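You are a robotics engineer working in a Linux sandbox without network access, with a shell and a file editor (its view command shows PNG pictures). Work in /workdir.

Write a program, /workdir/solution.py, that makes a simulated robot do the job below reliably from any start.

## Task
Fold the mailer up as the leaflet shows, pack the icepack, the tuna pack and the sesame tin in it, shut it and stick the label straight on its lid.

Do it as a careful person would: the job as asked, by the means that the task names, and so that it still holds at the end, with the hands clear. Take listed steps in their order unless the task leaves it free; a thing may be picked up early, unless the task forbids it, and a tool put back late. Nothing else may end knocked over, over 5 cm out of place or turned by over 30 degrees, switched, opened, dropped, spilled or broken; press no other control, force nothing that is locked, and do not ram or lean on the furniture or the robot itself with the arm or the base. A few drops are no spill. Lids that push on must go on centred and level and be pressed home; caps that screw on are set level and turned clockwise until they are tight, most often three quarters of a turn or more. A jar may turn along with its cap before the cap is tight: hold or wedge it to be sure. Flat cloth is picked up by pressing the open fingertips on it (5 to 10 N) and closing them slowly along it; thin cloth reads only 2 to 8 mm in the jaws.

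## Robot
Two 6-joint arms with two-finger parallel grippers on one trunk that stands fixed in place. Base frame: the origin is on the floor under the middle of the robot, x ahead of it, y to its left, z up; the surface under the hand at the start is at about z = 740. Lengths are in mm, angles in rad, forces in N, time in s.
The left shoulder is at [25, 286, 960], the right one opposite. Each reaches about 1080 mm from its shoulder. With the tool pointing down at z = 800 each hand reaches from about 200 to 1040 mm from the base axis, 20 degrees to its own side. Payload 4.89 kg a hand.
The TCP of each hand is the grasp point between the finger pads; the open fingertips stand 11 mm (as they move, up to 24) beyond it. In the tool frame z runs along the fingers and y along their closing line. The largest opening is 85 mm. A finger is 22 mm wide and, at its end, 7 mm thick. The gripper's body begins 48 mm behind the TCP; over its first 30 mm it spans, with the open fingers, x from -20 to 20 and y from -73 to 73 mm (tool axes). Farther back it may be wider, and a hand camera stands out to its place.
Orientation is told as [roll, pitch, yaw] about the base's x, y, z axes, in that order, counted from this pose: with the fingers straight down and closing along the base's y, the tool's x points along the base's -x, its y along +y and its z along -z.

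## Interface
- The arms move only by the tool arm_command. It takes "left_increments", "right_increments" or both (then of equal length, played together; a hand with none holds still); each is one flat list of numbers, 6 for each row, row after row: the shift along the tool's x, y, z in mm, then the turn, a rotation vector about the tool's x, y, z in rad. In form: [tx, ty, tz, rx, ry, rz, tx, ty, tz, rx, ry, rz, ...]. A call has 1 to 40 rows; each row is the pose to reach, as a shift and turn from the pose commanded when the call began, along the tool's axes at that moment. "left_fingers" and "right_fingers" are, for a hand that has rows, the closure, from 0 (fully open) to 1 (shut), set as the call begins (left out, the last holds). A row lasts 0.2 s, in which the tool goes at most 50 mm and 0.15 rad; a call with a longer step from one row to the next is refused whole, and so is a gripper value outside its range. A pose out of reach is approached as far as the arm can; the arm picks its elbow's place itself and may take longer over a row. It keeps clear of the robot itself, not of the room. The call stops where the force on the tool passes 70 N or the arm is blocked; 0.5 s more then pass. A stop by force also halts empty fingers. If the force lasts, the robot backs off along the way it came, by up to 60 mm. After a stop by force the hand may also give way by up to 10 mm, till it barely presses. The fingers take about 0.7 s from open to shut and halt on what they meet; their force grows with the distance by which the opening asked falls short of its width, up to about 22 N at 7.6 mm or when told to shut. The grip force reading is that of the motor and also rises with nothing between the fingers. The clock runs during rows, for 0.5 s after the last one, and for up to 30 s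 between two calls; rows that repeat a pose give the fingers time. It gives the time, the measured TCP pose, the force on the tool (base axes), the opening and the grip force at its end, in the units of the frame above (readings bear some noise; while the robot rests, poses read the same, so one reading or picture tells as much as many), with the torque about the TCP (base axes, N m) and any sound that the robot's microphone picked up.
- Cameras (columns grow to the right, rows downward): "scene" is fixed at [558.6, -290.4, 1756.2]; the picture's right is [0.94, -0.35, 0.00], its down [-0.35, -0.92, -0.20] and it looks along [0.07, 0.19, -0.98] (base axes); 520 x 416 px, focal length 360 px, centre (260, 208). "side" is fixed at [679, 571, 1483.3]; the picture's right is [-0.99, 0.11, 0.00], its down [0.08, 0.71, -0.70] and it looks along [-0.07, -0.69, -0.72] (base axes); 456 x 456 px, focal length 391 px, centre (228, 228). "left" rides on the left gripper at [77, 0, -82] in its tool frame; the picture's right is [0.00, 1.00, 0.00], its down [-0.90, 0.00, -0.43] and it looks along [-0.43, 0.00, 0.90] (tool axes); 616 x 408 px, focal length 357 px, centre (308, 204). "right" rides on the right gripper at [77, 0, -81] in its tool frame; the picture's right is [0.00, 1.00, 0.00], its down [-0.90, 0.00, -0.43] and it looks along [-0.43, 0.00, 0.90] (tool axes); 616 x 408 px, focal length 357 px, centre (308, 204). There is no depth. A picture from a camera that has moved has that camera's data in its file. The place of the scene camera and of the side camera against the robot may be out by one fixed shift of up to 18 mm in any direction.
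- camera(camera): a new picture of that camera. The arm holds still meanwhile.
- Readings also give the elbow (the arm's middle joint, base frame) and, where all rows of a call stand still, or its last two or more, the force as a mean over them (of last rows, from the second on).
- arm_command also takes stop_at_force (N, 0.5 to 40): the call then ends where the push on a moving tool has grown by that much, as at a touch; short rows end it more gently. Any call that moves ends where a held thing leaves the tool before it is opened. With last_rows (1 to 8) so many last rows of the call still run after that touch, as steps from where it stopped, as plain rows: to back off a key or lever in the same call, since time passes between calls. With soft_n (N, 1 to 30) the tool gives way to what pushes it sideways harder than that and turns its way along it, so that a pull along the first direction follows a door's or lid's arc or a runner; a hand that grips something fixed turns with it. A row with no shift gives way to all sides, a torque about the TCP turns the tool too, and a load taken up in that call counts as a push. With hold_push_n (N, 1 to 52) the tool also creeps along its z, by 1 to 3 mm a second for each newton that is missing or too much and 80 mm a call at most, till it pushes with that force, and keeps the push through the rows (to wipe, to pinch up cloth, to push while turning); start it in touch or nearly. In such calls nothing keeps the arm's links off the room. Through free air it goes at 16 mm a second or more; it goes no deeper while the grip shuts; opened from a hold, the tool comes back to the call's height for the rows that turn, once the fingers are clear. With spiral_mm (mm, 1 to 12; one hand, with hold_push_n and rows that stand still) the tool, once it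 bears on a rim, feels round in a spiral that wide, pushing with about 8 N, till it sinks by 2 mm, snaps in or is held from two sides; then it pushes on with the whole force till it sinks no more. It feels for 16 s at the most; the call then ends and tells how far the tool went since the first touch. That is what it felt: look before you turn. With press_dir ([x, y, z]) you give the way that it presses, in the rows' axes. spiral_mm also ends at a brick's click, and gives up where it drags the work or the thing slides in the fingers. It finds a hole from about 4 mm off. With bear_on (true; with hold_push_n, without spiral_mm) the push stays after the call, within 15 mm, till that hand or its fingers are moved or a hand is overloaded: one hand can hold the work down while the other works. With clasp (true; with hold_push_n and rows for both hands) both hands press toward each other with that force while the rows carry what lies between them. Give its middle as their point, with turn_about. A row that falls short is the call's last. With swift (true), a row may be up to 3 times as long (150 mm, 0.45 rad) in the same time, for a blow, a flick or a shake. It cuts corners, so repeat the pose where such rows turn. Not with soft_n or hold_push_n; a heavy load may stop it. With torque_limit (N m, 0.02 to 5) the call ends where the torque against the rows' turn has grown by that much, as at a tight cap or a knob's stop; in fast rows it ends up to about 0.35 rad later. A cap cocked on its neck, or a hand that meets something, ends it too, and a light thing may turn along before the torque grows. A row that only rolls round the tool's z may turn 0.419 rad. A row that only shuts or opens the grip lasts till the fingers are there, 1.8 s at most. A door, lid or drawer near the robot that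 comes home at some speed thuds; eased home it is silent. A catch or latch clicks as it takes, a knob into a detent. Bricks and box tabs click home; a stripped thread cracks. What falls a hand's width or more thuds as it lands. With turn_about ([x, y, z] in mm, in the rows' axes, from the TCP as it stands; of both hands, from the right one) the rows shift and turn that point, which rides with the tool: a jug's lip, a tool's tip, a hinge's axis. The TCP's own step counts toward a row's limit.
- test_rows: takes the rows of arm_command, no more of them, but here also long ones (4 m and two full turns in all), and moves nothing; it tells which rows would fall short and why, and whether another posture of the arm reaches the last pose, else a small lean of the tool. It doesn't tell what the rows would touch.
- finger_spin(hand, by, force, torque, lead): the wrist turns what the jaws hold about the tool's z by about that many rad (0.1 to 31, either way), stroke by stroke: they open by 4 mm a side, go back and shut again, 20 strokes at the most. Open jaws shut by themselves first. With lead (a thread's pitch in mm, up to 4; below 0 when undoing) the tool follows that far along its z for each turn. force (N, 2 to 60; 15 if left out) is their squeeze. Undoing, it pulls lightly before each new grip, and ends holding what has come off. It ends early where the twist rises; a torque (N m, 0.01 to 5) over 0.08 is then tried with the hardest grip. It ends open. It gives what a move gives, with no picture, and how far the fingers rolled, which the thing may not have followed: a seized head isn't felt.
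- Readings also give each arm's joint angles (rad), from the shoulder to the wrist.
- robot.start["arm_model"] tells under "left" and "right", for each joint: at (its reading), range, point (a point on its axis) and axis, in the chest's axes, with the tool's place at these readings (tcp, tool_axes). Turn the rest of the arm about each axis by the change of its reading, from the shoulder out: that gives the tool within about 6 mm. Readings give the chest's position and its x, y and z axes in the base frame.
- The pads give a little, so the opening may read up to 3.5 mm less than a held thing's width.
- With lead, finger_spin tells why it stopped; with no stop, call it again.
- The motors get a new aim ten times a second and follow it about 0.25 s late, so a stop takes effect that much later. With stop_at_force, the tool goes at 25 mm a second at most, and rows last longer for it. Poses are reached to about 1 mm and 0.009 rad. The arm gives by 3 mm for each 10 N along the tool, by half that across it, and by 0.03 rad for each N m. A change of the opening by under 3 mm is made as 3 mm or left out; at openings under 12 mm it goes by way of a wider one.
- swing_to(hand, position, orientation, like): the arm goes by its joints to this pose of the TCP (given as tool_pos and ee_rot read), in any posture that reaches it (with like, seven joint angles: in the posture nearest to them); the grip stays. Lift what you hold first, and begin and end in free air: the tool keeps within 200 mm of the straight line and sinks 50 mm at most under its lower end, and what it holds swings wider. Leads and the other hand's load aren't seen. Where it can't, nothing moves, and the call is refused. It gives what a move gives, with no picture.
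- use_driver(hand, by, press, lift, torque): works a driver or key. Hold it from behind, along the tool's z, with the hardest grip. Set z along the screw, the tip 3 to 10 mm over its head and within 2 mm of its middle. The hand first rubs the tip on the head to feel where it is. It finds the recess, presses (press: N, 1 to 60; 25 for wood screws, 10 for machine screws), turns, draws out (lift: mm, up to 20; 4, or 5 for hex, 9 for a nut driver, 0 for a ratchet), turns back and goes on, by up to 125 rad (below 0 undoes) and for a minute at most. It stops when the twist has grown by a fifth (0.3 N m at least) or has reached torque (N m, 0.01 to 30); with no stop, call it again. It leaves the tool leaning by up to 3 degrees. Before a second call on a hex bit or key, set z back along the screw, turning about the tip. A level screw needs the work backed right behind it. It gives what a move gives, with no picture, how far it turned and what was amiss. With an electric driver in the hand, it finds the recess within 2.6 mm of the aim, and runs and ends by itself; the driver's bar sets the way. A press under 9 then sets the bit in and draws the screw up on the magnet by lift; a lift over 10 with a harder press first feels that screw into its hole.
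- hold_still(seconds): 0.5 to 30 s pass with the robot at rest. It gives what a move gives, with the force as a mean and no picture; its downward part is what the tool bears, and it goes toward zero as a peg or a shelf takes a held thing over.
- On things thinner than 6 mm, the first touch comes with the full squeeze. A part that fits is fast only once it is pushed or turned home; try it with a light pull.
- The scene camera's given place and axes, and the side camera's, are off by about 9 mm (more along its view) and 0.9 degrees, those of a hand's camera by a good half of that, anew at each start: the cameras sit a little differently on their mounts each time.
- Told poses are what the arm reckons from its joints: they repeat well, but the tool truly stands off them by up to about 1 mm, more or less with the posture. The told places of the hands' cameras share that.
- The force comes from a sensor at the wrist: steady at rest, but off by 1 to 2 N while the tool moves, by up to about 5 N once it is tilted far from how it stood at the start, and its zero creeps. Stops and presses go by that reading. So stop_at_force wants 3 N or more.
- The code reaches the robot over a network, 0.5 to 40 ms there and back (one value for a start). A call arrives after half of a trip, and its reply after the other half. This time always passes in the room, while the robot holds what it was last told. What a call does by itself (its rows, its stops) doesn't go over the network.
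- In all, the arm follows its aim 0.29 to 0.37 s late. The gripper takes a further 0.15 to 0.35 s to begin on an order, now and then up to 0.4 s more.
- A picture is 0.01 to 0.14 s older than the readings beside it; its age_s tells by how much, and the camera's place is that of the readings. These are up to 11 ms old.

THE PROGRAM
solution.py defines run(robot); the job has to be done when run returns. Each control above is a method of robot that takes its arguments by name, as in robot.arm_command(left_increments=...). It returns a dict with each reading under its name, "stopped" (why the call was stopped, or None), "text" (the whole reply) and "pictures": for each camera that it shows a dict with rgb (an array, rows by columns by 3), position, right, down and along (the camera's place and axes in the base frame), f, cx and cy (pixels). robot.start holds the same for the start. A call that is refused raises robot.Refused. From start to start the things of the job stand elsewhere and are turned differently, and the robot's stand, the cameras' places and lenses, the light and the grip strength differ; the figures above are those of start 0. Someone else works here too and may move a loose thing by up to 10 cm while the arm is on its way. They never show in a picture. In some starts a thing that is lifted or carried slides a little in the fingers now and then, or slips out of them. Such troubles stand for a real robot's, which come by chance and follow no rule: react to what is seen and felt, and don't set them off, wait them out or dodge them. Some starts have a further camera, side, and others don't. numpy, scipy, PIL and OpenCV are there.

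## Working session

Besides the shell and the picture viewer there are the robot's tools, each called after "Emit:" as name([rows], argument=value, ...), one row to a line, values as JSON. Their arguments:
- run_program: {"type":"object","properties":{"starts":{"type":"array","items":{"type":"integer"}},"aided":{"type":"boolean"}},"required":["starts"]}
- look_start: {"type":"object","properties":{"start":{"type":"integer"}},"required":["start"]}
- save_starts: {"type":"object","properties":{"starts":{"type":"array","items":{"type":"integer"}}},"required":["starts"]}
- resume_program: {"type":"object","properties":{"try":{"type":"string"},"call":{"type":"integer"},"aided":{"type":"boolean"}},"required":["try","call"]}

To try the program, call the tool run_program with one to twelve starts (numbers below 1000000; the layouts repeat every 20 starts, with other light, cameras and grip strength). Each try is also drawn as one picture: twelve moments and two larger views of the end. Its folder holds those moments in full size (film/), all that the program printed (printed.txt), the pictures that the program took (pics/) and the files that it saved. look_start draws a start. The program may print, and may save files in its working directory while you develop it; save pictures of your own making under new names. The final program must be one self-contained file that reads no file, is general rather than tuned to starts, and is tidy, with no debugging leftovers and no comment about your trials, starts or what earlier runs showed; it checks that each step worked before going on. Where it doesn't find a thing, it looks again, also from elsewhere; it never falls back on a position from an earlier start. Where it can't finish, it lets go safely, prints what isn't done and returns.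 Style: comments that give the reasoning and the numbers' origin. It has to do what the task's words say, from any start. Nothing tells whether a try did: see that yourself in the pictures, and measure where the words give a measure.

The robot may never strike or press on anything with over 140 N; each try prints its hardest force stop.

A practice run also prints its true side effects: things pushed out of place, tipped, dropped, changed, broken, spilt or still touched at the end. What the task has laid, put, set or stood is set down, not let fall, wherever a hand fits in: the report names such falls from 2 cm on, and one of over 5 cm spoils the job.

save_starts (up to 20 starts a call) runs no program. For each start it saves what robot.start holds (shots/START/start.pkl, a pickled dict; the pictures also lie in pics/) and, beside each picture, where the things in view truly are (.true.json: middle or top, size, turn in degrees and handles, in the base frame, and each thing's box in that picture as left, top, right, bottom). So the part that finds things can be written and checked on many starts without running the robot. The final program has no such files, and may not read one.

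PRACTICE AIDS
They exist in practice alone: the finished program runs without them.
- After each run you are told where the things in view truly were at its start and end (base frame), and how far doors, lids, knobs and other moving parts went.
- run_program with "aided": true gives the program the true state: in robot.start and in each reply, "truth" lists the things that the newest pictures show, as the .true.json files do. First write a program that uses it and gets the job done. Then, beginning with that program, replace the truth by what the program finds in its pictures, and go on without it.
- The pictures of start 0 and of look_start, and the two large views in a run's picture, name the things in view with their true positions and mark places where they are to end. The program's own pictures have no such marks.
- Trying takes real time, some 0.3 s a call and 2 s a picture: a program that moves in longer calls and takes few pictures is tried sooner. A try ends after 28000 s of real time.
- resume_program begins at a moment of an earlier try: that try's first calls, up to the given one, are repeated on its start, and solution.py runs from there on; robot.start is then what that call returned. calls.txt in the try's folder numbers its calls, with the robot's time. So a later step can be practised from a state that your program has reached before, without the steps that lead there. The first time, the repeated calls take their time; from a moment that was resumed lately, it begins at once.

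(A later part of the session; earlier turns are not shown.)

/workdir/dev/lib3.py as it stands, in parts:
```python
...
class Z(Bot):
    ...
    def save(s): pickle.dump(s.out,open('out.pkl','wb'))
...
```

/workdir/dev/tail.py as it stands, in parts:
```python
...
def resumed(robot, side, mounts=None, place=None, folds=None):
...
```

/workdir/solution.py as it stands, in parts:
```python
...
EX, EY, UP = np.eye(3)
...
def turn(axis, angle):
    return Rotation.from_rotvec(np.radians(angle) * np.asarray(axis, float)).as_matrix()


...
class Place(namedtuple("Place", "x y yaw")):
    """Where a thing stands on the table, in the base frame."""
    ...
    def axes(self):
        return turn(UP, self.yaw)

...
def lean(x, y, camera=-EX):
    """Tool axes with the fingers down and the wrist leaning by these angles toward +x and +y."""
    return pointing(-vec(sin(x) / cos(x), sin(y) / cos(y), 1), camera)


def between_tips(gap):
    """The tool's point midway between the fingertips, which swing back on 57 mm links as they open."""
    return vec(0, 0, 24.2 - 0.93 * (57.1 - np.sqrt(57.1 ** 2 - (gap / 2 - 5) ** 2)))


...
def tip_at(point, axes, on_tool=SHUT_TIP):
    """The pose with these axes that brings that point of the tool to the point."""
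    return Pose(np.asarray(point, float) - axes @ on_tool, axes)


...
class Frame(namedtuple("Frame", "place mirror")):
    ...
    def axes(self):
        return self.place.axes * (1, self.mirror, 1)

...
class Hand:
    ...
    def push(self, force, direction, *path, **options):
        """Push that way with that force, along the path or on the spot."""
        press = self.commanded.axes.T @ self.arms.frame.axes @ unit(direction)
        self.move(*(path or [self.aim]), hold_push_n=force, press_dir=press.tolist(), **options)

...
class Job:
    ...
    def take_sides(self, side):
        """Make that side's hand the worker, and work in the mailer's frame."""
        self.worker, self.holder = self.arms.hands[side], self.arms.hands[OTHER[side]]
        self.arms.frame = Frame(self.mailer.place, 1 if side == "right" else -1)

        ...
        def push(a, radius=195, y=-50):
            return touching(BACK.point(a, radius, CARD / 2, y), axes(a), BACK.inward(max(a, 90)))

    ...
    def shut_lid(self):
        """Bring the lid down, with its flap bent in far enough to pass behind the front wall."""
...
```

Emit:
run_program(starts=[410,411,414,416,418,401])

```text
start 410: the program ran to its end; ended at 872 s after 447 calls; force stops 0; side effects: none; picture: runs/064_start410/film.png
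truly, at the start (base frame, mm): mailer middle [483.0, -58.0, 741.0], turned -78.0 degrees; icepack middle [774.0, 331.0, 752.0], turned -103.0 degrees; mailer inside top [487.0, -58.0, 743.0], turned -78.0 degrees; tuna pack middle [612.0, 368.0, 752.0], turned -103.0 degrees; sesame tin middle [693.0, 350.0, 752.0], turned -103.0 degrees; label middle [607.0, -350.0, 815.0], turned -86.0 degrees; goods tray middle [693.0, 350.0, 744.0], turned -103.0 degrees; mailer right outer wall middle [508.0, -179.0, 741.0], turned to -0.0 degrees (shut 90.0, open 0.0); mailer right back ear middle [588.0, -147.0, 741.0], turned to 0.0 degrees (shut 90.0, open 0.0); mailer right wall top middle [516.0, -217.0, 741.0], turned to -0.0 degrees (shut 90.0, open 0.0); mailer right inner wall middle [523.0, -254.0, 741.0], turned to -0.0 degrees (shut 90.0, open 0.0); mailer right front ear middle [421.0, -181.0, 741.0], turned to -0.0 degrees (shut 90.0, open 0.0); mailer back wall middle [568.0, -41.0, 741.0], turned to -0.0 degrees (shut 90.0, open 0.0); mailer right lid wing middle [671.0, -125.0, 741.0], turned to 0.0 degrees (shut 90.0, open 0.0); mailer front wall middle [399.0, -76.0, 741.0], turned to 0.0 degrees (shut 90.0, open 0.0); label feeder middle [666.0, -346.0, 777.0], turned -86.0 degrees
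truly, at the end (base frame, mm): mailer middle [504.0, 70.0, 741.0], turned -90.0 degrees; icepack middle [504.0, 74.0, 751.0], turned -90.0 degrees; mailer inside top [508.0, 70.0, 743.0], turned -90.0 degrees; tuna pack middle [503.0, 66.0, 767.0], turned -90.0 degrees; sesame tin middle [505.0, 69.0, 783.0], turned -102.0 degrees; label middle [505.0, 47.0, 811.0], turned -90.0 degrees; mailer right wall top middle [504.0, -16.0, 812.0], turned to 87.2 degrees (shut 90.0, open 0.0); mailer left wall top middle [505.0, 155.0, 811.0], turned to 93.8 degrees (shut 90.0, open 0.0); mailer right lid wing middle [506.0, -6.0, 784.0], turned to 92.5 degrees (shut 90.0, open 0.0); mailer right front ear middle [475.0, -15.0, 775.0], turned to 89.5 degrees (shut 90.0, open 0.0); mailer left lid wing middle [507.0, 146.0, 784.0], turned to 90.4 degrees (shut 90.0, open 0.0); mailer left front ear middle [475.0, 155.0, 775.0], turned to 89.5 degrees (shut 90.0, open 0.0); mailer right outer wall middle [504.0, -19.0, 777.0], turned to 89.6 degrees (shut 90.0, open 0.0); mailer left outer wall middle [505.0, 158.0, 777.0], turned to 89.6 degrees (shut 90.0, open 0.0); mailer right inner wall middle [504.0, -12.0, 778.0], turned to 92.2 degrees (shut 90.0, open 0.0); mailer left inner wall middle [505.0, 151.0, 777.0], turned to 85.6 degrees (shut 90.0, open 0.0)
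truly, parts that move: mailer right outer wall turns from 90 (shut) to 0 (open) degrees: -0 at the start, -0.1 to 90.3 on the way, 89.6 at the end; mailer right back ear turns from 90 (shut) to 0 (open) degrees: 0 at the start, -45.8 to 158.1 on the way, 89.5 at the end; mailer right wall top turns from 90 (shut) to 0 (open) degrees: -0 at the start, -0 to 94.7 on the way, 87.2 at the end; mailer right inner wall turns from 90 (shut) to 0 (open) degrees: -0 at the start, -0 to 108.7 on the way, 92.2 at the end; mailer right front ear turns from 90 (shut) to 0 (open) degrees: -0 at the start, -27.8 to 158.7 on the way, 89.5 at the end; mailer back wall turns from 90 (shut) to 0 (open) degrees: -0 at the start, -0 to 153.7 on the way, 91.1 at the end; mailer right lid wing turns from 90 (shut) to 0 (open) degrees: 0 at the start, -0.3 to 170 on the way, 92.5 at the end; mailer front wall turns from 90 (shut) to 0 (open) degrees: 0 at the start, 0 to 149.2 on the way, 89.3 at the end
The mailer is folded, packed, shut and labelled.

start 411: the program ran to its end; ended at 824 s after 430 calls; force stops 0; side effects: kit box on the floor; kit tuna on the floor; kit ice on the floor; kit rub on the floor; picture: runs/064_start411/film.png
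truly, at the start (base frame, mm): mailer middle [678.0, -55.0, 741.0], turned -98.0 degrees; icepack middle [794.0, 272.0, 752.0], turned 162.0 degrees; mailer inside top [682.0, -55.0, 743.0], turned -98.0 degrees; tuna pack middle [844.0, 430.0, 752.0], turned 162.0 degrees; sesame tin middle [819.0, 351.0, 752.0], turned 162.0 degrees; label middle [747.0, -400.0, 815.0], turned -73.0 degrees; mailer right front ear middle [578.0, -149.0, 741.0], turned to -0.0 degrees (shut 90.0, open 0.0); mailer right outer wall middle [660.0, -177.0, 741.0], turned to -0.0 degrees (shut 90.0, open 0.0); mailer right wall top middle [654.0, -215.0, 741.0], turned to -0.0 degrees (shut 90.0, open 0.0); mailer front wall middle [593.0, -42.0, 741.0], turned to 0.0 degrees (shut 90.0, open 0.0); mailer right inner wall middle [649.0, -252.0, 741.0], turned to -0.0 degrees (shut 90.0, open 0.0); mailer right back ear middle [746.0, -174.0, 741.0], turned to 0.0 degrees (shut 90.0, open 0.0); mailer left front ear middle [610.0, 64.0, 741.0], turned to -0.0 degrees (shut 90.0, open 0.0); mailer back wall middle [764.0, -68.0, 741.0], turned to -0.0 degrees (shut 90.0, open 0.0); goods tray middle [819.0, 351.0, 744.0], turned 162.0 degrees; mailer left outer wall middle [696.0, 67.0, 741.0], turned to -0.0 degrees (shut 90.0, open 0.0)
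truly, at the end (base frame, mm): 
truly, parts that move: mailer right front ear turns from 90 (shut) to 0 (open) degrees: -0 at the start, -27.8 to 159.3 on the way, 89.5 at the end; mailer right outer wall turns from 90 (shut) to 0 (open) degrees: -0 at the start, -0.1 to 90.3 on the way, 89.6 at the end; mailer right wall top turns from 90 (shut) to 0 (open) degrees: -0 at the start, -0 to 98.2 on the way, 88.4 at the end; mailer front wall turns from 90 (shut) to 0 (open) degrees: 0 at the start, 0 to 149.2 on the way, 90 at the end; mailer right inner wall turns from 90 (shut) to 0 (open) degrees: -0 at the start, -0 to 107.9 on the way, 91 at the end; mailer right back ear turns from 90 (shut) to 0 (open) degrees: 0 at the start, -47.6 to 159 on the way, 89.5 at the end; mailer left front ear turns from 90 (shut) to 0 (open) degrees: -0 at the start, -27.8 to 157.7 on the way, 89.5 at the end; mailer back wall turns from 90 (shut) to 0 (open) degrees: -0 at the start, -0 to 154.1 on the way, 90.9 at the end
Stopped: the mailer doesn't look as it should. Not done: shutting, labelling.

start 414: the program ran to its end; ended at 899 s after 454 calls; force stops 0; side effects: none; picture: runs/064_start414/film.png
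truly, at the start (base frame, mm): mailer middle [513.0, -40.0, 741.0], turned -113.0 degrees; icepack middle [825.0, 329.0, 752.0], turned -48.0 degrees; mailer inside top [517.0, -41.0, 743.0], turned -113.0 degrees; tuna pack middle [700.0, 219.0, 752.0], turned -48.0 degrees; sesame tin middle [763.0, 274.0, 752.0], turned -48.0 degrees; label middle [694.0, -414.0, 815.0], turned -64.0 degrees; mailer right back ear middle [550.0, -172.0, 741.0], turned to 0.0 degrees (shut 90.0, open 0.0); mailer right lid wing middle [631.0, -200.0, 741.0], turned to 0.0 degrees (shut 90.0, open 0.0); mailer left inner wall middle [590.0, 144.0, 741.0], turned to -0.0 degrees (shut 90.0, open 0.0); mailer back wall middle [593.0, -73.0, 741.0], turned to -0.0 degrees (shut 90.0, open 0.0); mailer lid middle [672.0, -106.0, 741.0], turned to -0.0 degrees (shut 90.0, open 0.0); mailer left wall top middle [576.0, 110.0, 741.0], turned to -0.0 degrees (shut 90.0, open 0.0); mailer right outer wall middle [466.0, -154.0, 741.0], turned to -0.0 degrees (shut 90.0, open 0.0); mailer right wall top middle [451.0, -189.0, 741.0], turned to -0.0 degrees (shut 90.0, open 0.0); mailer left outer wall middle [561.0, 74.0, 741.0], turned to -0.0 degrees (shut 90.0, open 0.0); mailer right inner wall middle [436.0, -223.0, 741.0], turned to -0.0 degrees (shut 90.0, open 0.0)
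truly, at the end (base frame, mm): mailer middle [513.0, -87.0, 741.0], turned -89.0 degrees; icepack middle [511.0, -81.0, 751.0], turned -89.0 degrees; mailer inside top [517.0, -87.0, 743.0], turned -89.0 degrees; tuna pack middle [513.0, -86.0, 767.0], turned -88.0 degrees; sesame tin middle [514.0, -88.0, 783.0], turned -47.0 degrees; label middle [514.0, -110.0, 811.0], turned -89.0 degrees; mailer left wall top middle [512.0, -2.0, 812.0], turned to 90.0 degrees (shut 90.0, open 0.0); mailer right wall top middle [514.0, -173.0, 811.0], turned to 90.8 degrees (shut 90.0, open 0.0); mailer right lid wing middle [516.0, -163.0, 784.0], turned to 92.5 degrees (shut 90.0, open 0.0); mailer left lid wing middle [514.0, -12.0, 784.0], turned to 93.1 degrees (shut 90.0, open 0.0); mailer right front ear middle [485.0, -173.0, 775.0], turned to 89.5 degrees (shut 90.0, open 0.0); mailer left front ear middle [483.0, -3.0, 775.0], turned to 89.5 degrees (shut 90.0, open 0.0); mailer right outer wall middle [514.0, -176.0, 777.0], turned to 89.6 degrees (shut 90.0, open 0.0); mailer left outer wall middle [512.0, 1.0, 777.0], turned to 89.6 degrees (shut 90.0, open 0.0); mailer left inner wall middle [512.0, -6.0, 777.0], turned to 89.4 degrees (shut 90.0, open 0.0); mailer right inner wall middle [514.0, -169.0, 777.0], turned to 88.6 degrees (shut 90.0, open 0.0)
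truly, parts that move: mailer right back ear turns from 90 (shut) to 0 (open) degrees: 0 at the start, -42.5 to 157.5 on the way, 89.5 at the end; mailer right lid wing turns from 90 (shut) to 0 (open) degrees: 0 at the start, 0 to 170.3 on the way, 92.5 at the end; mailer left inner wall turns from 90 (shut) to 0 (open) degrees: -0 at the start, -0 to 108.5 on the way, 89.4 at the end; mailer back wall turns from 90 (shut) to 0 (open) degrees: -0 at the start, -0 to 152.8 on the way, 91.1 at the end; mailer lid turns from 90 (shut) to 0 (open) degrees: -0 at the start, -68.8 to 91.5 on the way, 91.5 at the end; mailer left wall top turns from 90 (shut) to 0 (open) degrees: -0 at the start, -0 to 98.3 on the way, 90 at the end; mailer right outer wall turns from 90 (shut) to 0 (open) degrees: -0 at the start, -0.1 to 90.3 on the way, 89.6 at the end; mailer right wall top turns from 90 (shut) to 0 (open) degrees: -0 at the start, -0.2 to 92.1 on the way, 90.8 at the end
The mailer is folded, packed, shut and labelled.

start 416: the program ran to its end; ended at 886 s after 439 calls; force stops 0; side effects: none; picture: runs/064_start416/film.png
truly, at the start (base frame, mm): mailer middle [607.0, -165.0, 741.0], turned -108.0 degrees; icepack middle [805.0, 316.0, 752.0], turned 23.0 degrees; mailer inside top [610.0, -166.0, 743.0], turned -108.0 degrees; tuna pack middle [869.0, 163.0, 752.0], turned 23.0 degrees; sesame tin middle [837.0, 240.0, 752.0], turned 23.0 degrees; label middle [762.0, -519.0, 815.0], turned -53.0 degrees; mailer right back ear middle [653.0, -294.0, 741.0], turned to 0.0 degrees (shut 90.0, open 0.0); mailer right lid wing middle [736.0, -316.0, 741.0], turned to 0.0 degrees (shut 90.0, open 0.0); mailer left inner wall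 middle [669.0, 24.0, 741.0], turned to -0.0 degrees (shut 90.0, open 0.0); mailer right outer wall middle [568.0, -282.0, 741.0], turned to -0.0 degrees (shut 90.0, open 0.0); mailer back wall middle [689.0, -192.0, 741.0], turned to -0.0 degrees (shut 90.0, open 0.0); mailer right wall top middle [555.0, -318.0, 741.0], turned to -0.0 degrees (shut 90.0, open 0.0); mailer lid middle [769.0, -219.0, 741.0], turned to -0.0 degrees (shut 90.0, open 0.0); mailer right inner wall middle [544.0, -354.0, 741.0], turned to -0.0 degrees (shut 90.0, open 0.0); mailer left wall top middle [658.0, -11.0, 741.0], turned to -0.0 degrees (shut 90.0, open 0.0); label feeder middle [810.0, -483.0, 777.0], turned -53.0 degrees
truly, at the end (base frame, mm): mailer middle [577.0, -32.0, 741.0], turned -95.0 degrees; icepack middle [578.0, -25.0, 751.0], turned -94.0 degrees; mailer inside top [581.0, -32.0, 743.0], turned -95.0 degrees; tuna pack middle [577.0, -33.0, 767.0], turned -95.0 degrees; sesame tin middle [578.0, -32.0, 783.0], turned 19.0 degrees; label middle [576.0, -55.0, 811.0], turned -95.0 degrees; mailer left wall top middle [584.0, 53.0, 811.0], turned to 93.2 degrees (shut 90.0, open 0.0); mailer right wall top middle [570.0, -117.0, 811.0], turned to 93.3 degrees (shut 90.0, open 0.0); mailer left lid wing middle [585.0, 43.0, 784.0], turned to 93.1 degrees (shut 90.0, open 0.0); mailer left front ear middle [555.0, 55.0, 775.0], turned to 89.5 degrees (shut 90.0, open 0.0); mailer right lid wing middle [573.0, -108.0, 784.0], turned to 92.4 degrees (shut 90.0, open 0.0); mailer right front ear middle [541.0, -114.0, 775.0], turned to 89.5 degrees (shut 90.0, open 0.0); mailer left outer wall middle [584.0, 56.0, 777.0], turned to 89.6 degrees (shut 90.0, open 0.0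); mailer right outer wall middle [570.0, -120.0, 777.0], turned to 89.6 degrees (shut 90.0, open 0.0); mailer left inner wall middle [583.0, 49.0, 777.0], turned to 86.2 degrees (shut 90.0, open 0.0); mailer right inner wall middle [570.0, -113.0, 777.0], turned to 86.1 degrees (shut 90.0, open 0.0)
truly, parts that move: mailer right back ear turns from 90 (shut) to 0 (open) degrees: 0 at the start, -41.8 to 156.6 on the way, 89.5 at the end; mailer right lid wing turns from 90 (shut) to 0 (open) degrees: 0 at the start, 0 to 170.1 on the way, 92.4 at the end; mailer left inner wall turns from 90 (shut) to 0 (open) degrees: -0 at the start, -0 to 108.2 on the way, 86.2 at the end; mailer right outer wall turns from 90 (shut) to 0 (open) degrees: -0 at the start, -0.1 to 90.3 on the way, 89.6 at the end; mailer back wall turns from 90 (shut) to 0 (open) degrees: -0 at the start, -0 to 152.6 on the way, 91.1 at the end; mailer right wall top turns from 90 (shut) to 0 (open) degrees: -0 at the start, -0 to 95.1 on the way, 93.3 at the end; mailer lid turns from 90 (shut) to 0 (open) degrees: -0 at the start, -69 to 91.5 on the way, 91.5 at the end; mailer right inner wall turns from 90 (shut) to 0 (open) degrees: -0 at the start, -0 to 108.9 on the way, 86.1 at the end
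The mailer is folded, packed, shut and labelled.

start 418: the program ran to its end; ended at 869 s after 441 calls; force stops 0; side effects: none; picture: runs/064_start418/film.png
truly, at the start (base frame, mm): mailer middle [535.0, -27.0, 741.0], turned -94.0 degrees; icepack middle [762.0, 277.0, 752.0], turned -163.0 degrees; mailer inside top [539.0, -27.0, 743.0], turned -94.0 degrees; tuna pack middle [713.0, 436.0, 752.0], turned -163.0 degrees; sesame tin middle [738.0, 356.0, 752.0], turned -163.0 degrees; label middle [607.0, -457.0, 815.0], turned -104.0 degrees; mailer right lid wing middle [698.0, -141.0, 741.0], turned to 0.0 degrees (shut 90.0, open 0.0); mailer right back ear middle [612.0, -140.0, 741.0], turned to 0.0 degrees (shut 90.0, open 0.0); mailer right inner wall middle [521.0, -226.0, 741.0], turned to -0.0 degrees (shut 90.0, open 0.0); mailer right wall top middle [524.0, -188.0, 741.0], turned to -0.0 degrees (shut 90.0, open 0.0); label feeder middle [665.0, -471.0, 777.0], turned -104.0 degrees; mailer right outer wall middle [527.0, -150.0, 741.0], turned to -0.0 degrees (shut 90.0, open 0.0); goods tray middle [738.0, 356.0, 744.0], turned -163.0 degrees; mailer lid middle [706.0, -39.0, 741.0], turned to -0.0 degrees (shut 90.0, open 0.0); mailer back wall middle [622.0, -33.0, 741.0], turned to -0.0 degrees (shut 90.0, open 0.0); mailer tuck flap middle [787.0, -44.0, 741.0], turned to -0.0 degrees (shut 90.0, open 0.0)
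truly, at the end (base frame, mm): mailer middle [513.0, -8.0, 741.0], turned -91.0 degrees; icepack middle [514.0, -3.0, 751.0], turned 89.0 degrees; mailer inside top [517.0, -8.0, 743.0], turned -91.0 degrees; tuna pack middle [514.0, -10.0, 767.0], turned 89.0 degrees; sesame tin middle [514.0, -7.0, 783.0], turned -164.0 degrees; label middle [514.0, -32.0, 811.0], turned -91.0 degrees; mailer right wall top middle [512.0, -94.0, 812.0], turned to 88.7 degrees (shut 90.0, open 0.0); mailer left wall top middle [514.0, 77.0, 812.0], turned to 90.4 degrees (shut 90.0, open 0.0); mailer right lid wing middle [514.0, -85.0, 784.0], turned to 90.6 degrees (shut 90.0, open 0.0); mailer right front ear middle [483.0, -93.0, 775.0], turned to 89.5 degrees (shut 90.0, open 0.0); mailer left lid wing middle [516.0, 67.0, 784.0], turned to 93.8 degrees (shut 90.0, open 0.0); mailer left front ear middle [485.0, 77.0, 775.0], turned to 89.5 degrees (shut 90.0, open 0.0); mailer right outer wall middle [512.0, -97.0, 777.0], turned to 89.6 degrees (shut 90.0, open 0.0); mailer left outer wall middle [514.0, 80.0, 777.0], turned to 89.6 degrees (shut 90.0, open 0.0); mailer right inner wall middle [512.0, -90.0, 778.0], turned to 90.7 degrees (shut 90.0, open 0.0); mailer left inner wall middle [514.0, 73.0, 777.0], turned to 89.0 degrees (shut 90.0, open 0.0)
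truly, parts that move: mailer right lid wing turns from 90 (shut) to 0 (open) degrees: 0 at the start, -0.1 to 167.6 on the way, 90.6 at the end; mailer right back ear turns from 90 (shut) to 0 (open) degrees: 0 at the start, -48.7 to 159 on the way, 89.5 at the end; mailer right inner wall turns from 90 (shut) to 0 (open) degrees: -0 at the start, -0 to 108.2 on the way, 90.7 at the end; mailer right wall top turns from 90 (shut) to 0 (open) degrees: -0 at the start, -0 to 97.9 on the way, 88.7 at the end; mailer right outer wall turns from 90 (shut) to 0 (open) degrees: -0 at the start, -0.1 to 90.1 on the way, 89.6 at the end; mailer lid turns from 90 (shut) to 0 (open) degrees: -0 at the start, -68.3 to 91.5 on the way, 91.5 at the end; mailer back wall turns from 90 (shut) to 0 (open) degrees: -0 at the start, -0 to 154.5 on the way, 91.1 at the end; mailer tuck flap turns from 90 (shut) to 0 (open) degrees: -0 at the start, -0.4 to 120.3 on the way, 88.1 at the end
The mailer is folded, packed, shut and labelled.

start 401: the program ran to its end; ended at 919 s after 444 calls; force stops 0; side effects: none; picture: runs/064_start401/film.png
truly, at the start (base frame, mm): mailer middle [594.0, -74.0, 741.0], turned -103.0 degrees; icepack middle [756.0, 193.0, 752.0], turned -156.0 degrees; mailer inside top [598.0, -75.0, 743.0], turned -103.0 degrees; tuna pack middle [688.0, 345.0, 752.0], turned -156.0 degrees; sesame tin middle [722.0, 269.0, 752.0], turned -156.0 degrees; label middle [624.0, -446.0, 815.0], turned -108.0 degrees; goods tray middle [722.0, 269.0, 744.0], turned -156.0 degrees; mailer right wall top middle [559.0, -232.0, 741.0], turned to -0.0 degrees (shut 90.0, open 0.0); mailer right inner wall middle [551.0, -269.0, 741.0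], turned to -0.0 degrees (shut 90.0, open 0.0); mailer right outer wall middle [567.0, -195.0, 741.0], turned to -0.0 degrees (shut 90.0, open 0.0); mailer right front ear middle [488.0, -161.0, 741.0], turned to -0.0 degrees (shut 90.0, open 0.0); mailer right back ear middle [654.0, -198.0, 741.0], turned to 0.0 degrees (shut 90.0, open 0.0); mailer left inner wall middle [638.0, 120.0, 741.0], turned to -0.0 degrees (shut 90.0, open 0.0); mailer left wall top middle [630.0, 84.0, 741.0], turned to -0.0 degrees (shut 90.0, open 0.0); mailer front wall middle [510.0, -55.0, 741.0], turned to 0.0 degrees (shut 90.0, open 0.0); mailer right lid wing middle [738.0, -212.0, 741.0], turned to 0.0 degrees (shut 90.0, open 0.0)
truly, at the end (base frame, mm): mailer middle [509.0, -47.0, 741.0], turned -90.0 degrees; icepack middle [509.0, -42.0, 751.0], turned 90.0 degrees; mailer inside top [513.0, -47.0, 743.0], turned -90.0 degrees; tuna pack middle [510.0, -47.0, 767.0], turned 92.0 degrees; sesame tin middle [510.0, -46.0, 783.0], turned -154.0 degrees; label middle [509.0, -70.0, 811.0], turned -90.0 degrees; mailer left wall top middle [509.0, 38.0, 811.0], turned to 90.6 degrees (shut 90.0, open 0.0); mailer right wall top middle [509.0, -132.0, 811.0], turned to 93.3 degrees (shut 90.0, open 0.0); mailer right lid wing middle [511.0, -124.0, 784.0], turned to 91.3 degrees (shut 90.0, open 0.0); mailer left lid wing middle [511.0, 28.0, 784.0], turned to 93.3 degrees (shut 90.0, open 0.0); mailer right front ear middle [479.0, -132.0, 775.0], turned to 89.5 degrees (shut 90.0, open 0.0); mailer left front ear middle [479.0, 38.0, 775.0], turned to 89.5 degrees (shut 90.0, open 0.0); mailer left outer wall middle [509.0, 41.0, 777.0], turned to 89.6 degrees (shut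 90.0, open 0.0); mailer right outer wall middle [509.0, -136.0, 777.0], turned to 89.6 degrees (shut 90.0, open 0.0); mailer left inner wall middle [509.0, 34.0, 777.0], turned to 88.8 degrees (shut 90.0, open 0.0); mailer right inner wall middle [509.0, -129.0, 777.0], turned to 86.1 degrees (shut 90.0, open 0.0)
truly, parts that move: mailer right wall top turns from 90 (shut) to 0 (open) degrees: -0 at the start, -0 to 94.7 on the way, 93.3 at the end; mailer right inner wall turns from 90 (shut) to 0 (open) degrees: -0 at the start, -0 to 109.2 on the way, 86.1 at the end; mailer right outer wall turns from 90 (shut) to 0 (open) degrees: -0 at the start, -0.1 to 90.3 on the way, 89.6 at the end; mailer right front ear turns from 90 (shut) to 0 (open) degrees: -0 at the start, -26.9 to 158.4 on the way, 89.5 at the end; mailer right back ear turns from 90 (shut) to 0 (open) degrees: 0 at the start, -45.6 to 158.8 on the way, 89.5 at the end; mailer left inner wall turns from 90 (shut) to 0 (open) degrees: -0 at the start, -0 to 108.8 on the way, 88.8 at the end; mailer left wall top turns from 90 (shut) to 0 (open) degrees: -0 at the start, -0 to 98.1 on the way, 90.6 at the end; mailer front wall turns from 90 (shut) to 0 (open) degrees: 0 at the start, 0 to 148.9 on the way, 89.3 at the end
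The mailer is folded, packed, shut and labelled.
```

View /workdir/runs/064_start411/film.png

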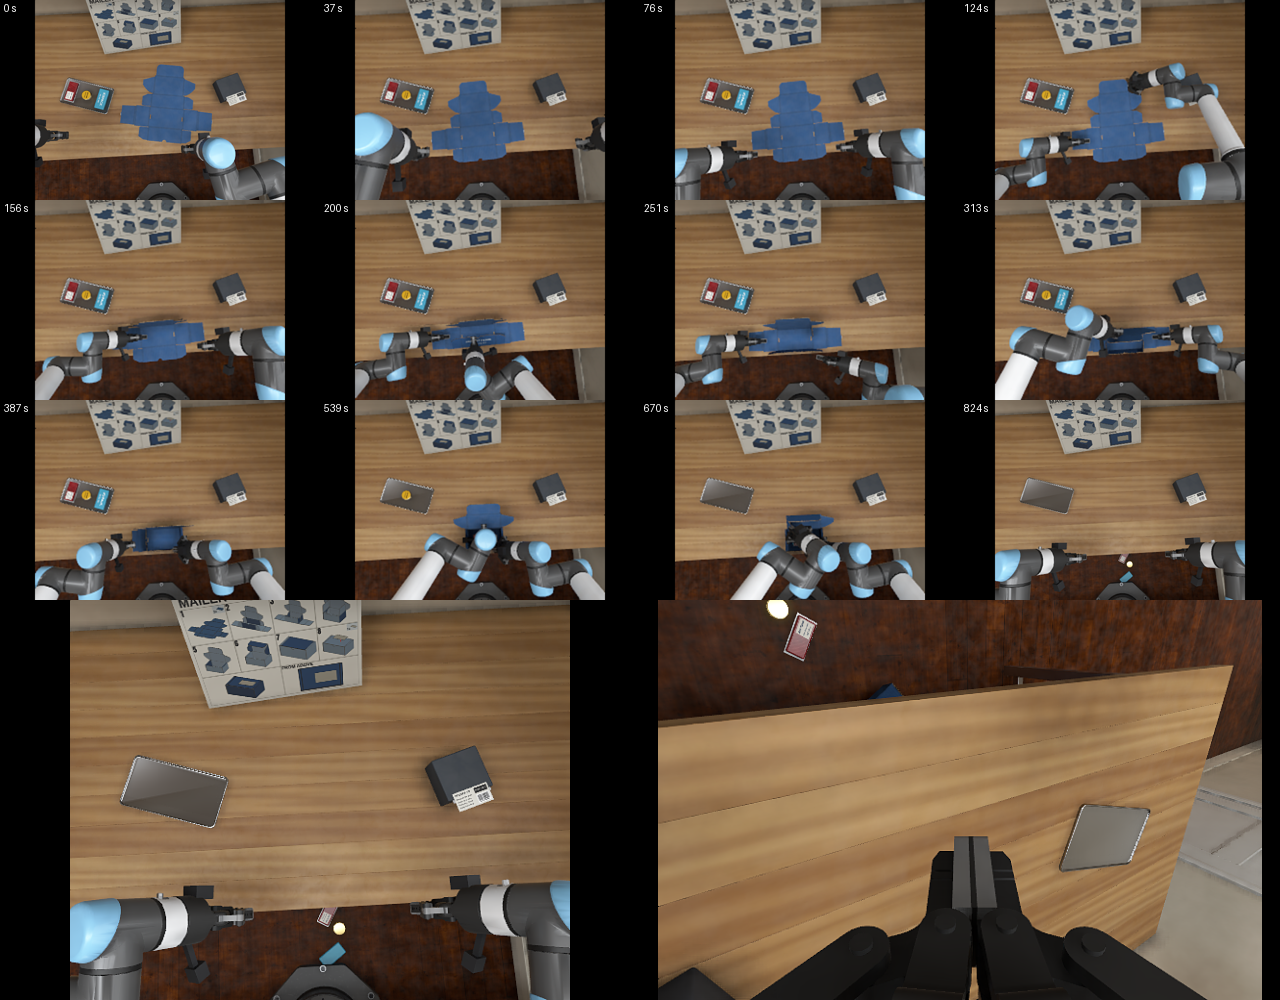

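```bash
cd /workdir; awk '$1>=318' runs/064_start411/calls.txt | awk '{printf "%s:%s:%s ", $1,$2,substr($4,1,3)}'; echo; ls runs/064_start411/pics/*.png | tail -48 | xargs -n1 basename | tr '\n' ' '; ls runs/064_start411/film
```

```text
318:618.7:arm 319:618.7:cam 320:620.7:arm 321:623.1:arm 322:626.1:arm 323:627.7:arm 324:629.9:arm 325:634.7:arm 326:637.2:arm 327:638.8:arm 328:639.8:arm 329:641.4:arm 330:642.5:arm 331:646.5:arm 332:646.5:cam 333:646.5:cam 334:649.9:arm 335:649.9:cam 336:651.9:arm 337:654.5:arm 338:656.1:arm 339:658.1:arm 340:659.8:arm 341:662.0:arm 342:669.6:arm 343:672.0:arm 344:674.1:arm 345:675.1:arm 346:677.7:arm 347:680.9:arm 348:682.2:arm 349:683.8:arm 350:684.8:arm 351:686.4:arm 352:687.6:arm 353:690.1:arm 354:692.7:arm 355:694.3:arm 356:695.4:arm 357:698.8:arm 358:698.8:cam 359:698.8:cam 360:702.3:arm 361:702.3:cam 362:704.2:arm 363:706.9:arm 364:708.5:arm 365:710.6:arm 366:712.2:arm 367:714.7:arm 368:722.3:arm 369:724.7:arm 370:727.2:arm 371:728.2:arm 372:730.8:arm 373:734.0:arm 374:735.2:arm 375:736.3:arm 376:737.3:arm 377:738.9:arm 378:740.1:arm 379:742.6:arm 380:745.2:arm 381:746.8:arm 382:747.8:arm 383:751.2:arm 384:751.2:cam 385:751.3:cam 386:754.7:arm 387:754.7:cam 388:756.1:arm 389:757.3:arm 390:759.7:arm 391:761.6:arm 392:763.9:arm 393:764.7:swi 394:768.7:arm 395:771.1:arm 396:774.4:arm 397:776.2:arm 398:777.6:arm 399:778.8:arm 400:780.2:arm 401:781.5:arm 402:783.1:arm 403:785.5:arm 404:787.1:arm 405:788.5:arm 406:790.8:arm 407:792.0:arm 408:793.2:arm 409:794.4:arm 410:796.7:arm 411:798.3:arm 412:799.1:swi 413:802.5:arm 414:802.5:cam 415:802.6:cam 416:805.8:arm 417:805.9:cam 418:805.9:cam 419:809.3:arm 420:811.9:arm 421:811.9:cam 422:812.0:cam 423:814.1:arm 424:814.2:cam 425:814.2:cam 426:820.4:arm 427:820.4:cam 428:820.4:cam 429:823.6:swi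 430:824.4:swi 
185_right.png 187_right.png 215_right.png 216_left.png 218_left.png 244_left.png 245_right.png 247_left.png 258_left.png 259_right.png 261_left.png 265_left.png 268_left.png 289_left.png 290_right.png 292_left.png 295_left.png 300_left.png 302_left.png 322_left.png 323_right.png 325_left.png 328_left.png 333_left.png 335_left.png 355_left.png 356_right.png 358_left.png 361_left.png 375_left.png 376_right.png 378_left.png 402_left.png 403_right.png 405_right.png 430_right.png 431_left.png 433_right.png 461_right.png 462_left.png 464_right.png 465_left.png 468_left.png 469_right.png 471_left.png 472_right.png 474_right.png 475_left.png 00_0s.png
01_37s.png
02_76s.png
03_124s.png
04_156s.png
05_200s.png
06_251s.png
07_313s.png
08_387s.png
09_539s.png
10_670s.png
11_824s.png
```

```bash
cd /workdir; python3 - <<'EOF'
from PIL import Image
d='runs/064_start411/pics/'
fs=['402_left','403_right','431_left','430_right','433_right','461_right']
W=Image.new('RGB',(616*2,408*3))
for i,f in enumerate(fs): W.paste(Image.open(d+f+'.png'),(616*(i%2),408*(i//2)))
W.save('tmp/o.png')
EOF
grep -A32 "== shut_lid" runs/060_start212/log.txt | cut -c1-150; cat dev/mounts
```

```text
== shut_lid right call 452 t 890.8
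   453 hold_side_wall:1506 t894 |l [-5 111 117] F[-3 0 1] g64.0
  check_unmoved@454 support=138 moved 1.3 
   455 hold_side_wall:1508 t896 |l [-5 92 75] F[-3 0 1] g64.0
   456 hold_side_wall:1509 t897 |l [-5 91 67] F[-3 0 1] g64.0
   457 hold_side_wall:1510 t900 |l [-4 91 62] F[-7 -1 31] g69.6
   458 shut_lid:1539 t904 |r [117 -30 121] F[-1 1 -1] g0.0
   459 shut_lid:1541 t909 |r [-9 -29 102] F[0 1 2] g0.0
   460 shut_lid:1542 t911 |r [58 -29 156] F[-1 1 0] g0.0
   461 shut_lid:1543 t914 |r [-32 0 183] F[0 1 0] g85.2
   462 shut_lid:1544 t916 |r [-47 0 129] F[0 1 0] g85.2
   463 shut_lid:1546 t918 |r [-37 0 129] F[-1 1 0] g72.4
   464 shut_lid:1546 t919 |r [-29 0 126] F[-1 1 1] g62.4
   465 shut_lid:1549 t921 |r [-24 0 117] F[-2 0 0] g56.8
   466 shut_lid:1549 t923 |r [-17 0 113] F[-2 1 1] g49.2
   467 shut_lid:1549 t924 |r [-11 1 112] F[-3 1 1] g41.6
   468 shut_lid:1550 t926 |r [-22 0 92] F[-3 0 2] g42.8
   469 shut_lid:1553 t928 |r [-35 1 95] F[2 1 2] g61.2
   470 shut_lid:1553 t929 |r [-51 1 93] F[3 2 1] g85.2
   471 shut_lid:1554 t932 |r [-61 1 62] F[0 1 2] g85.2
   472 shut_lid:1557 t933 |r [-61 1 60] F[-1 1 2] g85.2
   473 shut_lid:1557 t934 |r [-61 1 59] F[1 1 2] g85.2
   474 shut_lid:1557 t935 |r [-61 1 58] F[0 1 6] g85.6
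   475 shut_lid:1558 t938 |r [-62 1 115] F[0 1 -1] g85.2
   476 lift_holder:1027 t939 |l [-6 91 75] F[-3 -1 1] g61.6 heldleft
   477 lift_holder:1027 t940 |l [-4 91 92] F[-3 0 0] g64.8
   478 relax right None
   479 relax left None
   480 stand_by:904 t947 |l [-56 150 280] F[-4 0 2] g0.0 |r [-56 -151 280] F[-1 1 -1] g0.0
  look@481 seen=True misfit=0.0007 0.2s [620.5  -0.   -5.4] back=90 lbe=90 rbe=90 front=90 lfe=90 rfe=90 ro=90 rt=90 ri=90 lo=90 lt=90 li=90 lid=93 tu
== stick_label right call 482 t 946.7
   483 look_at_label:1573 t950 |r [0 -45 185] F[-1 1 0] g0.0
  label@484 [ 760.9 -329.7  817.9] shift[2.4 3.6 0.9] yaw 17.0 support 0.94 None
#!/bin/bash
# mounts RUN: prints MOUNTS = {...} of that run
python3 - "$1" <<'PY'
import sys,pickle,glob
R=pickle.load(open(glob.glob(f'/workdir/runs/{sys.argv[1]}*')[0]+'/records.pkl','rb')); M={}
for r in R:
    for c,cam,m in r['views']: M[cam]=[round(float(x),3) for x in m]
print("MOUNTS =",M)
PY
```

View /workdir/tmp/o.png

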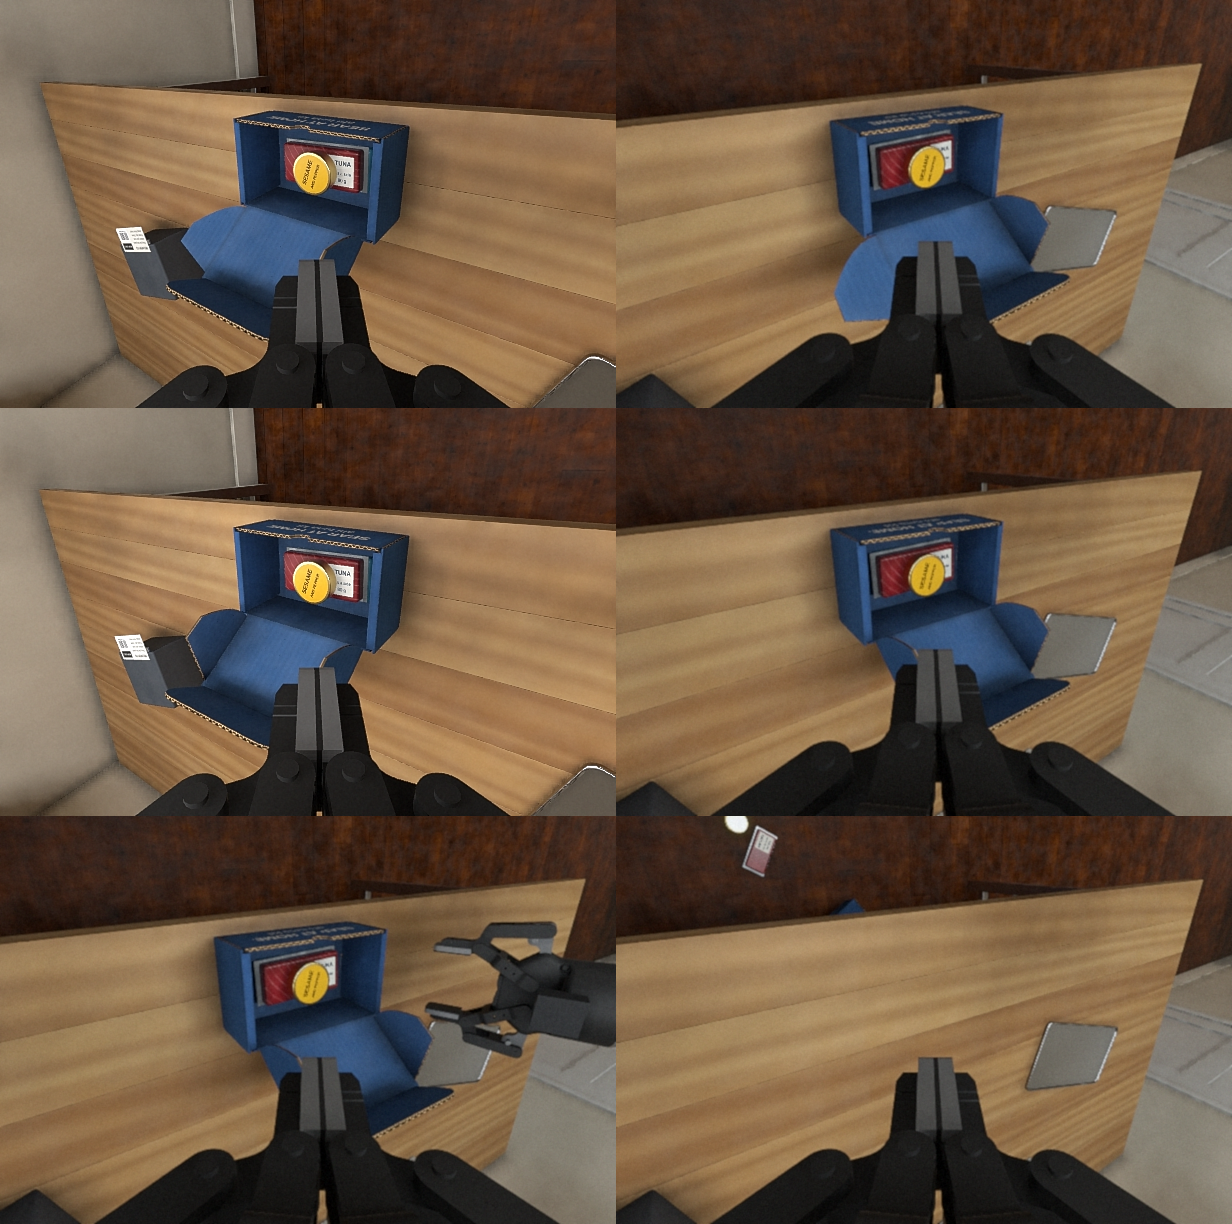

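```bash
cd /workdir; cp solution.py tmp/final_064.py; cat > tmp/x.py <<'EOF'
def DEV_RUN(robot):
    j = resumed(robot, "right"); h = j.holder
    print(robot.start["text"][:300])
    want = tip_at((-5, 90, 73.5), lean(0, 25, EY), between_tips(64) - EX * 4.5)
    got = h.measured
    yaw = np.degrees(np.arctan2(*(got.axes @ want.axes.T)[1::-1, 0]))
    xy = got.position - turn(UP, yaw) @ want.position
    print("true", np.array(j.mailer.place), "used", xy, yaw, j.mailer.folds)
    j.mailer = j.mailer._replace(place=Place(xy[0], xy[1], yaw)); j.take_sides("right")
    for hand in j.arms.hands.values(): hand.guessed = False
    j.hold_side_wall = lambda: h.push(38, -UP, dwell=8, bear_on=True)
    j.shut_lid()
EOF
dev/build dev tmp/x.py
```

```text
loads
```

Emit:
resume_program(try="064_start411", call=389, aided=true)

```text
start 411: the program ran to its end; ended at 798 s after 23 calls; force stops 0; side effects: kit box on the floor; kit tuna on the floor; kit rub on the floor; picture: runs/065_start411/film.png
truly, at the start (base frame, mm): mailer middle [678.0, -55.0, 741.0], turned -98.0 degrees; icepack middle [794.0, 272.0, 752.0], turned 162.0 degrees; mailer inside top [682.0, -55.0, 743.0], turned -98.0 degrees; tuna pack middle [844.0, 430.0, 752.0], turned 162.0 degrees; sesame tin middle [819.0, 351.0, 752.0], turned 162.0 degrees; label middle [747.0, -400.0, 815.0], turned -73.0 degrees; mailer right front ear middle [578.0, -149.0, 741.0], turned to -0.0 degrees (shut 90.0, open 0.0); mailer right outer wall middle [660.0, -177.0, 741.0], turned to -0.0 degrees (shut 90.0, open 0.0); mailer right wall top middle [654.0, -215.0, 741.0], turned to -0.0 degrees (shut 90.0, open 0.0); mailer front wall middle [593.0, -42.0, 741.0], turned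 to 0.0 degrees (shut 90.0, open 0.0); mailer right inner wall middle [649.0, -252.0, 741.0], turned to -0.0 degrees (shut 90.0, open 0.0); mailer right back ear middle [746.0, -174.0, 741.0], turned to 0.0 degrees (shut 90.0, open 0.0); mailer left front ear middle [610.0, 64.0, 741.0], turned to -0.0 degrees (shut 90.0, open 0.0); mailer back wall middle [764.0, -68.0, 741.0], turned to -0.0 degrees (shut 90.0, open 0.0); goods tray middle [819.0, 351.0, 744.0], turned 162.0 degrees; mailer left outer wall middle [696.0, 67.0, 741.0], turned to -0.0 degrees (shut 90.0, open 0.0)
truly, at the end (base frame, mm): mailer middle [325.0, -322.0, 52.0], turned 54.0 degrees; icepack middle [252.0, -213.0, 17.0], turned 145.0 degrees; tuna pack middle [277.0, -72.0, 8.0], turned 50.0 degrees; sesame tin middle [349.0, -100.0, 8.0], turned 150.0 degrees; label middle [747.0, -400.0, 815.0], turned -73.0 degrees; goods tray middle [819.0, 351.0, 744.0], turned 162.0 degrees
truly, parts that move: mailer right front ear turns from 90 (shut) to 0 (open) degrees: -0 at the start, -27.8 to 159.3 on the way, 89.5 at the end; mailer right outer wall turns from 90 (shut) to 0 (open) degrees: -0 at the start, -0.1 to 90.3 on the way, 89.6 at the end; mailer right wall top turns from 90 (shut) to 0 (open) degrees: -0 at the start, -0 to 98.2 on the way, 88.4 at the end; mailer front wall turns from 90 (shut) to 0 (open) degrees: 0 at the start, 0 to 149.2 on the way, 90.1 at the end; mailer right inner wall turns from 90 (shut) to 0 (open) degrees: -0 at the start, -0 to 107.9 on the way, 91 at the end; mailer right back ear turns from 90 (shut) to 0 (open) degrees: 0 at the start, -47.6 to 159 on the way, 89.5 at the end; mailer left front ear turns from 90 (shut) to 0 (open) degrees: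 -0 at the start, -27.8 to 157.7 on the way, 89.5 at the end; mailer back wall turns from 90 (shut) to 0 (open) degrees: -0 at the start, -0 to 154.1 on the way, 90.1 at the end
   23 lift_holder:1039 t798 |l [-5 92 61] F[1 1 0] g63.9
```

```bash
cd /workdir; cat $(ls -d runs/* | tail -1)/log.txt | cut -c1-260
```

```text
clock: 757.3
left_tool_pos: [567.4, 63.4, 828.7]
left_ee_rot: [0.0, -0.44, -1.585]
left_contact_force: [0.6, 0.8, 0.8]
left_moment: [-0.04, 0.1, -0.04]
left_finger_gap: 63.9
left_gripper_force: 0.0
left_joint angles: [0.225, 0.485, 0.0, 1.95, 2.534, 1.141, -1.339]
left_elbow: [251.9, 369.0, 1336.2]

true [570. -38.  -1.] used [571.  -38.3 740.9] -0.8138105282354821 {'front': 90.1, 'back': 90.1, 'lid': -34.6, 'tuck': 62.2, 'left front ear': 89.5, 'left back ear': 89.5, 'left outer': 89.7, 'left top': 80.4, 'left inner': 99.0, 'left wing': 91.6}
   2 shut_lid:1562 t760 |l [-4 92 59] F[-3 1 28] g73.2 front=90 back=90 lid=-35 tuck=62 lfe=90 lbe=90 lo=90 lt=82 li=98 lw=92
   3 shut_lid:1564 t762 |r [69 -205 186] F[1 0 1] g0.0 rw=91 heldleft
   4 shut_lid:1564 t764 |r [117 -30 120] F[0 0 1] g0.0
   5 relax right None
      moved: mailer [570.0, -45.0, 741.0] -91.0 -> [440.0, -107.0, 99.0] -139.0 tilt 88
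      moved: icepack [570.0, -39.0, 751.0] 90.0 -> [370.0, -61.0, 66.0] 138.0 tilt 159
      moved: tuna pack [569.0, -43.0, 767.0] 91.0 -> [380.0, -38.0, 47.0] 134.0 tilt 157
      moved: sesame tin [572.0, -42.0, 783.0] 162.0 -> [352.0, -49.0, 30.0] 87.0 tilt 130
   6 shut_lid:1566 t769 |r [-11 -29 101] F[1 0 0] g0.0 HEARD thud
      moved: mailer [440.0, -107.0, 99.0] -139.0 -> [325.0, -322.0, 52.0] 54.0 tilt 81
      moved: icepack [370.0, -61.0, 66.0] 138.0 -> [252.0, -213.0, 17.0] 145.0 tilt 6
      moved: tuna pack [380.0, -38.0, 47.0] 134.0 -> [277.0, -72.0, 8.0] 50.0 tilt 180
      moved: sesame tin [352.0, -49.0, 30.0] 87.0 -> [349.0, -100.0, 8.0] 150.0 tilt 180
   7 shut_lid:1567 t771 |r [57 -29 156] F[0 0 0] g0.0 HEARD thud, thud
   8 shut_lid:1568 t775 |r [-33 0 182] F[1 0 0] g85.2
   9 shut_lid:1569 t776 |r [-48 -1 129] F[1 0 0] g85.2
   10 shut_lid:1571 t778 |r [-38 0 129] F[0 0 0] g72.0
   11 shut_lid:1571 t779 |r [-29 0 127] F[0 0 0] g62.1
   12 shut_lid:1574 t780 |r [-24 -1 117] F[1 0 0] g56.1
   13 shut_lid:1574 t782 |r [-17 0 113] F[0 1 0] g49.2
   14 shut_lid:1574 t783 |r [-11 0 111] F[0 0 0] g41.1
   15 shut_lid:1575 t786 |r [-22 0 91] F[0 -1 1] g41.1
   16 shut_lid:1578 t787 |r [-36 0 96] F[0 1 0] g60.0
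   17 shut_lid:1578 t789 |r [-51 0 93] F[1 0 0] g85.2
   18 shut_lid:1579 t791 |r [-62 0 62] F[0 0 0] g85.2
   19 shut_lid:1582 t792 |r [-62 0 60] F[1 0 0] g85.2
   20 shut_lid:1582 t793 |r [-62 0 57] F[1 0 0] g85.2
   21 shut_lid:1582 t795 |r [-62 0 56] F[1 0 1] g85.2
   22 shut_lid:1583 t797 |r [-62 0 116] F[1 0 -1] g85.2
   23 lift_holder:1039 t798 |l [-5 92 61] F[1 1 0] g63.9
```

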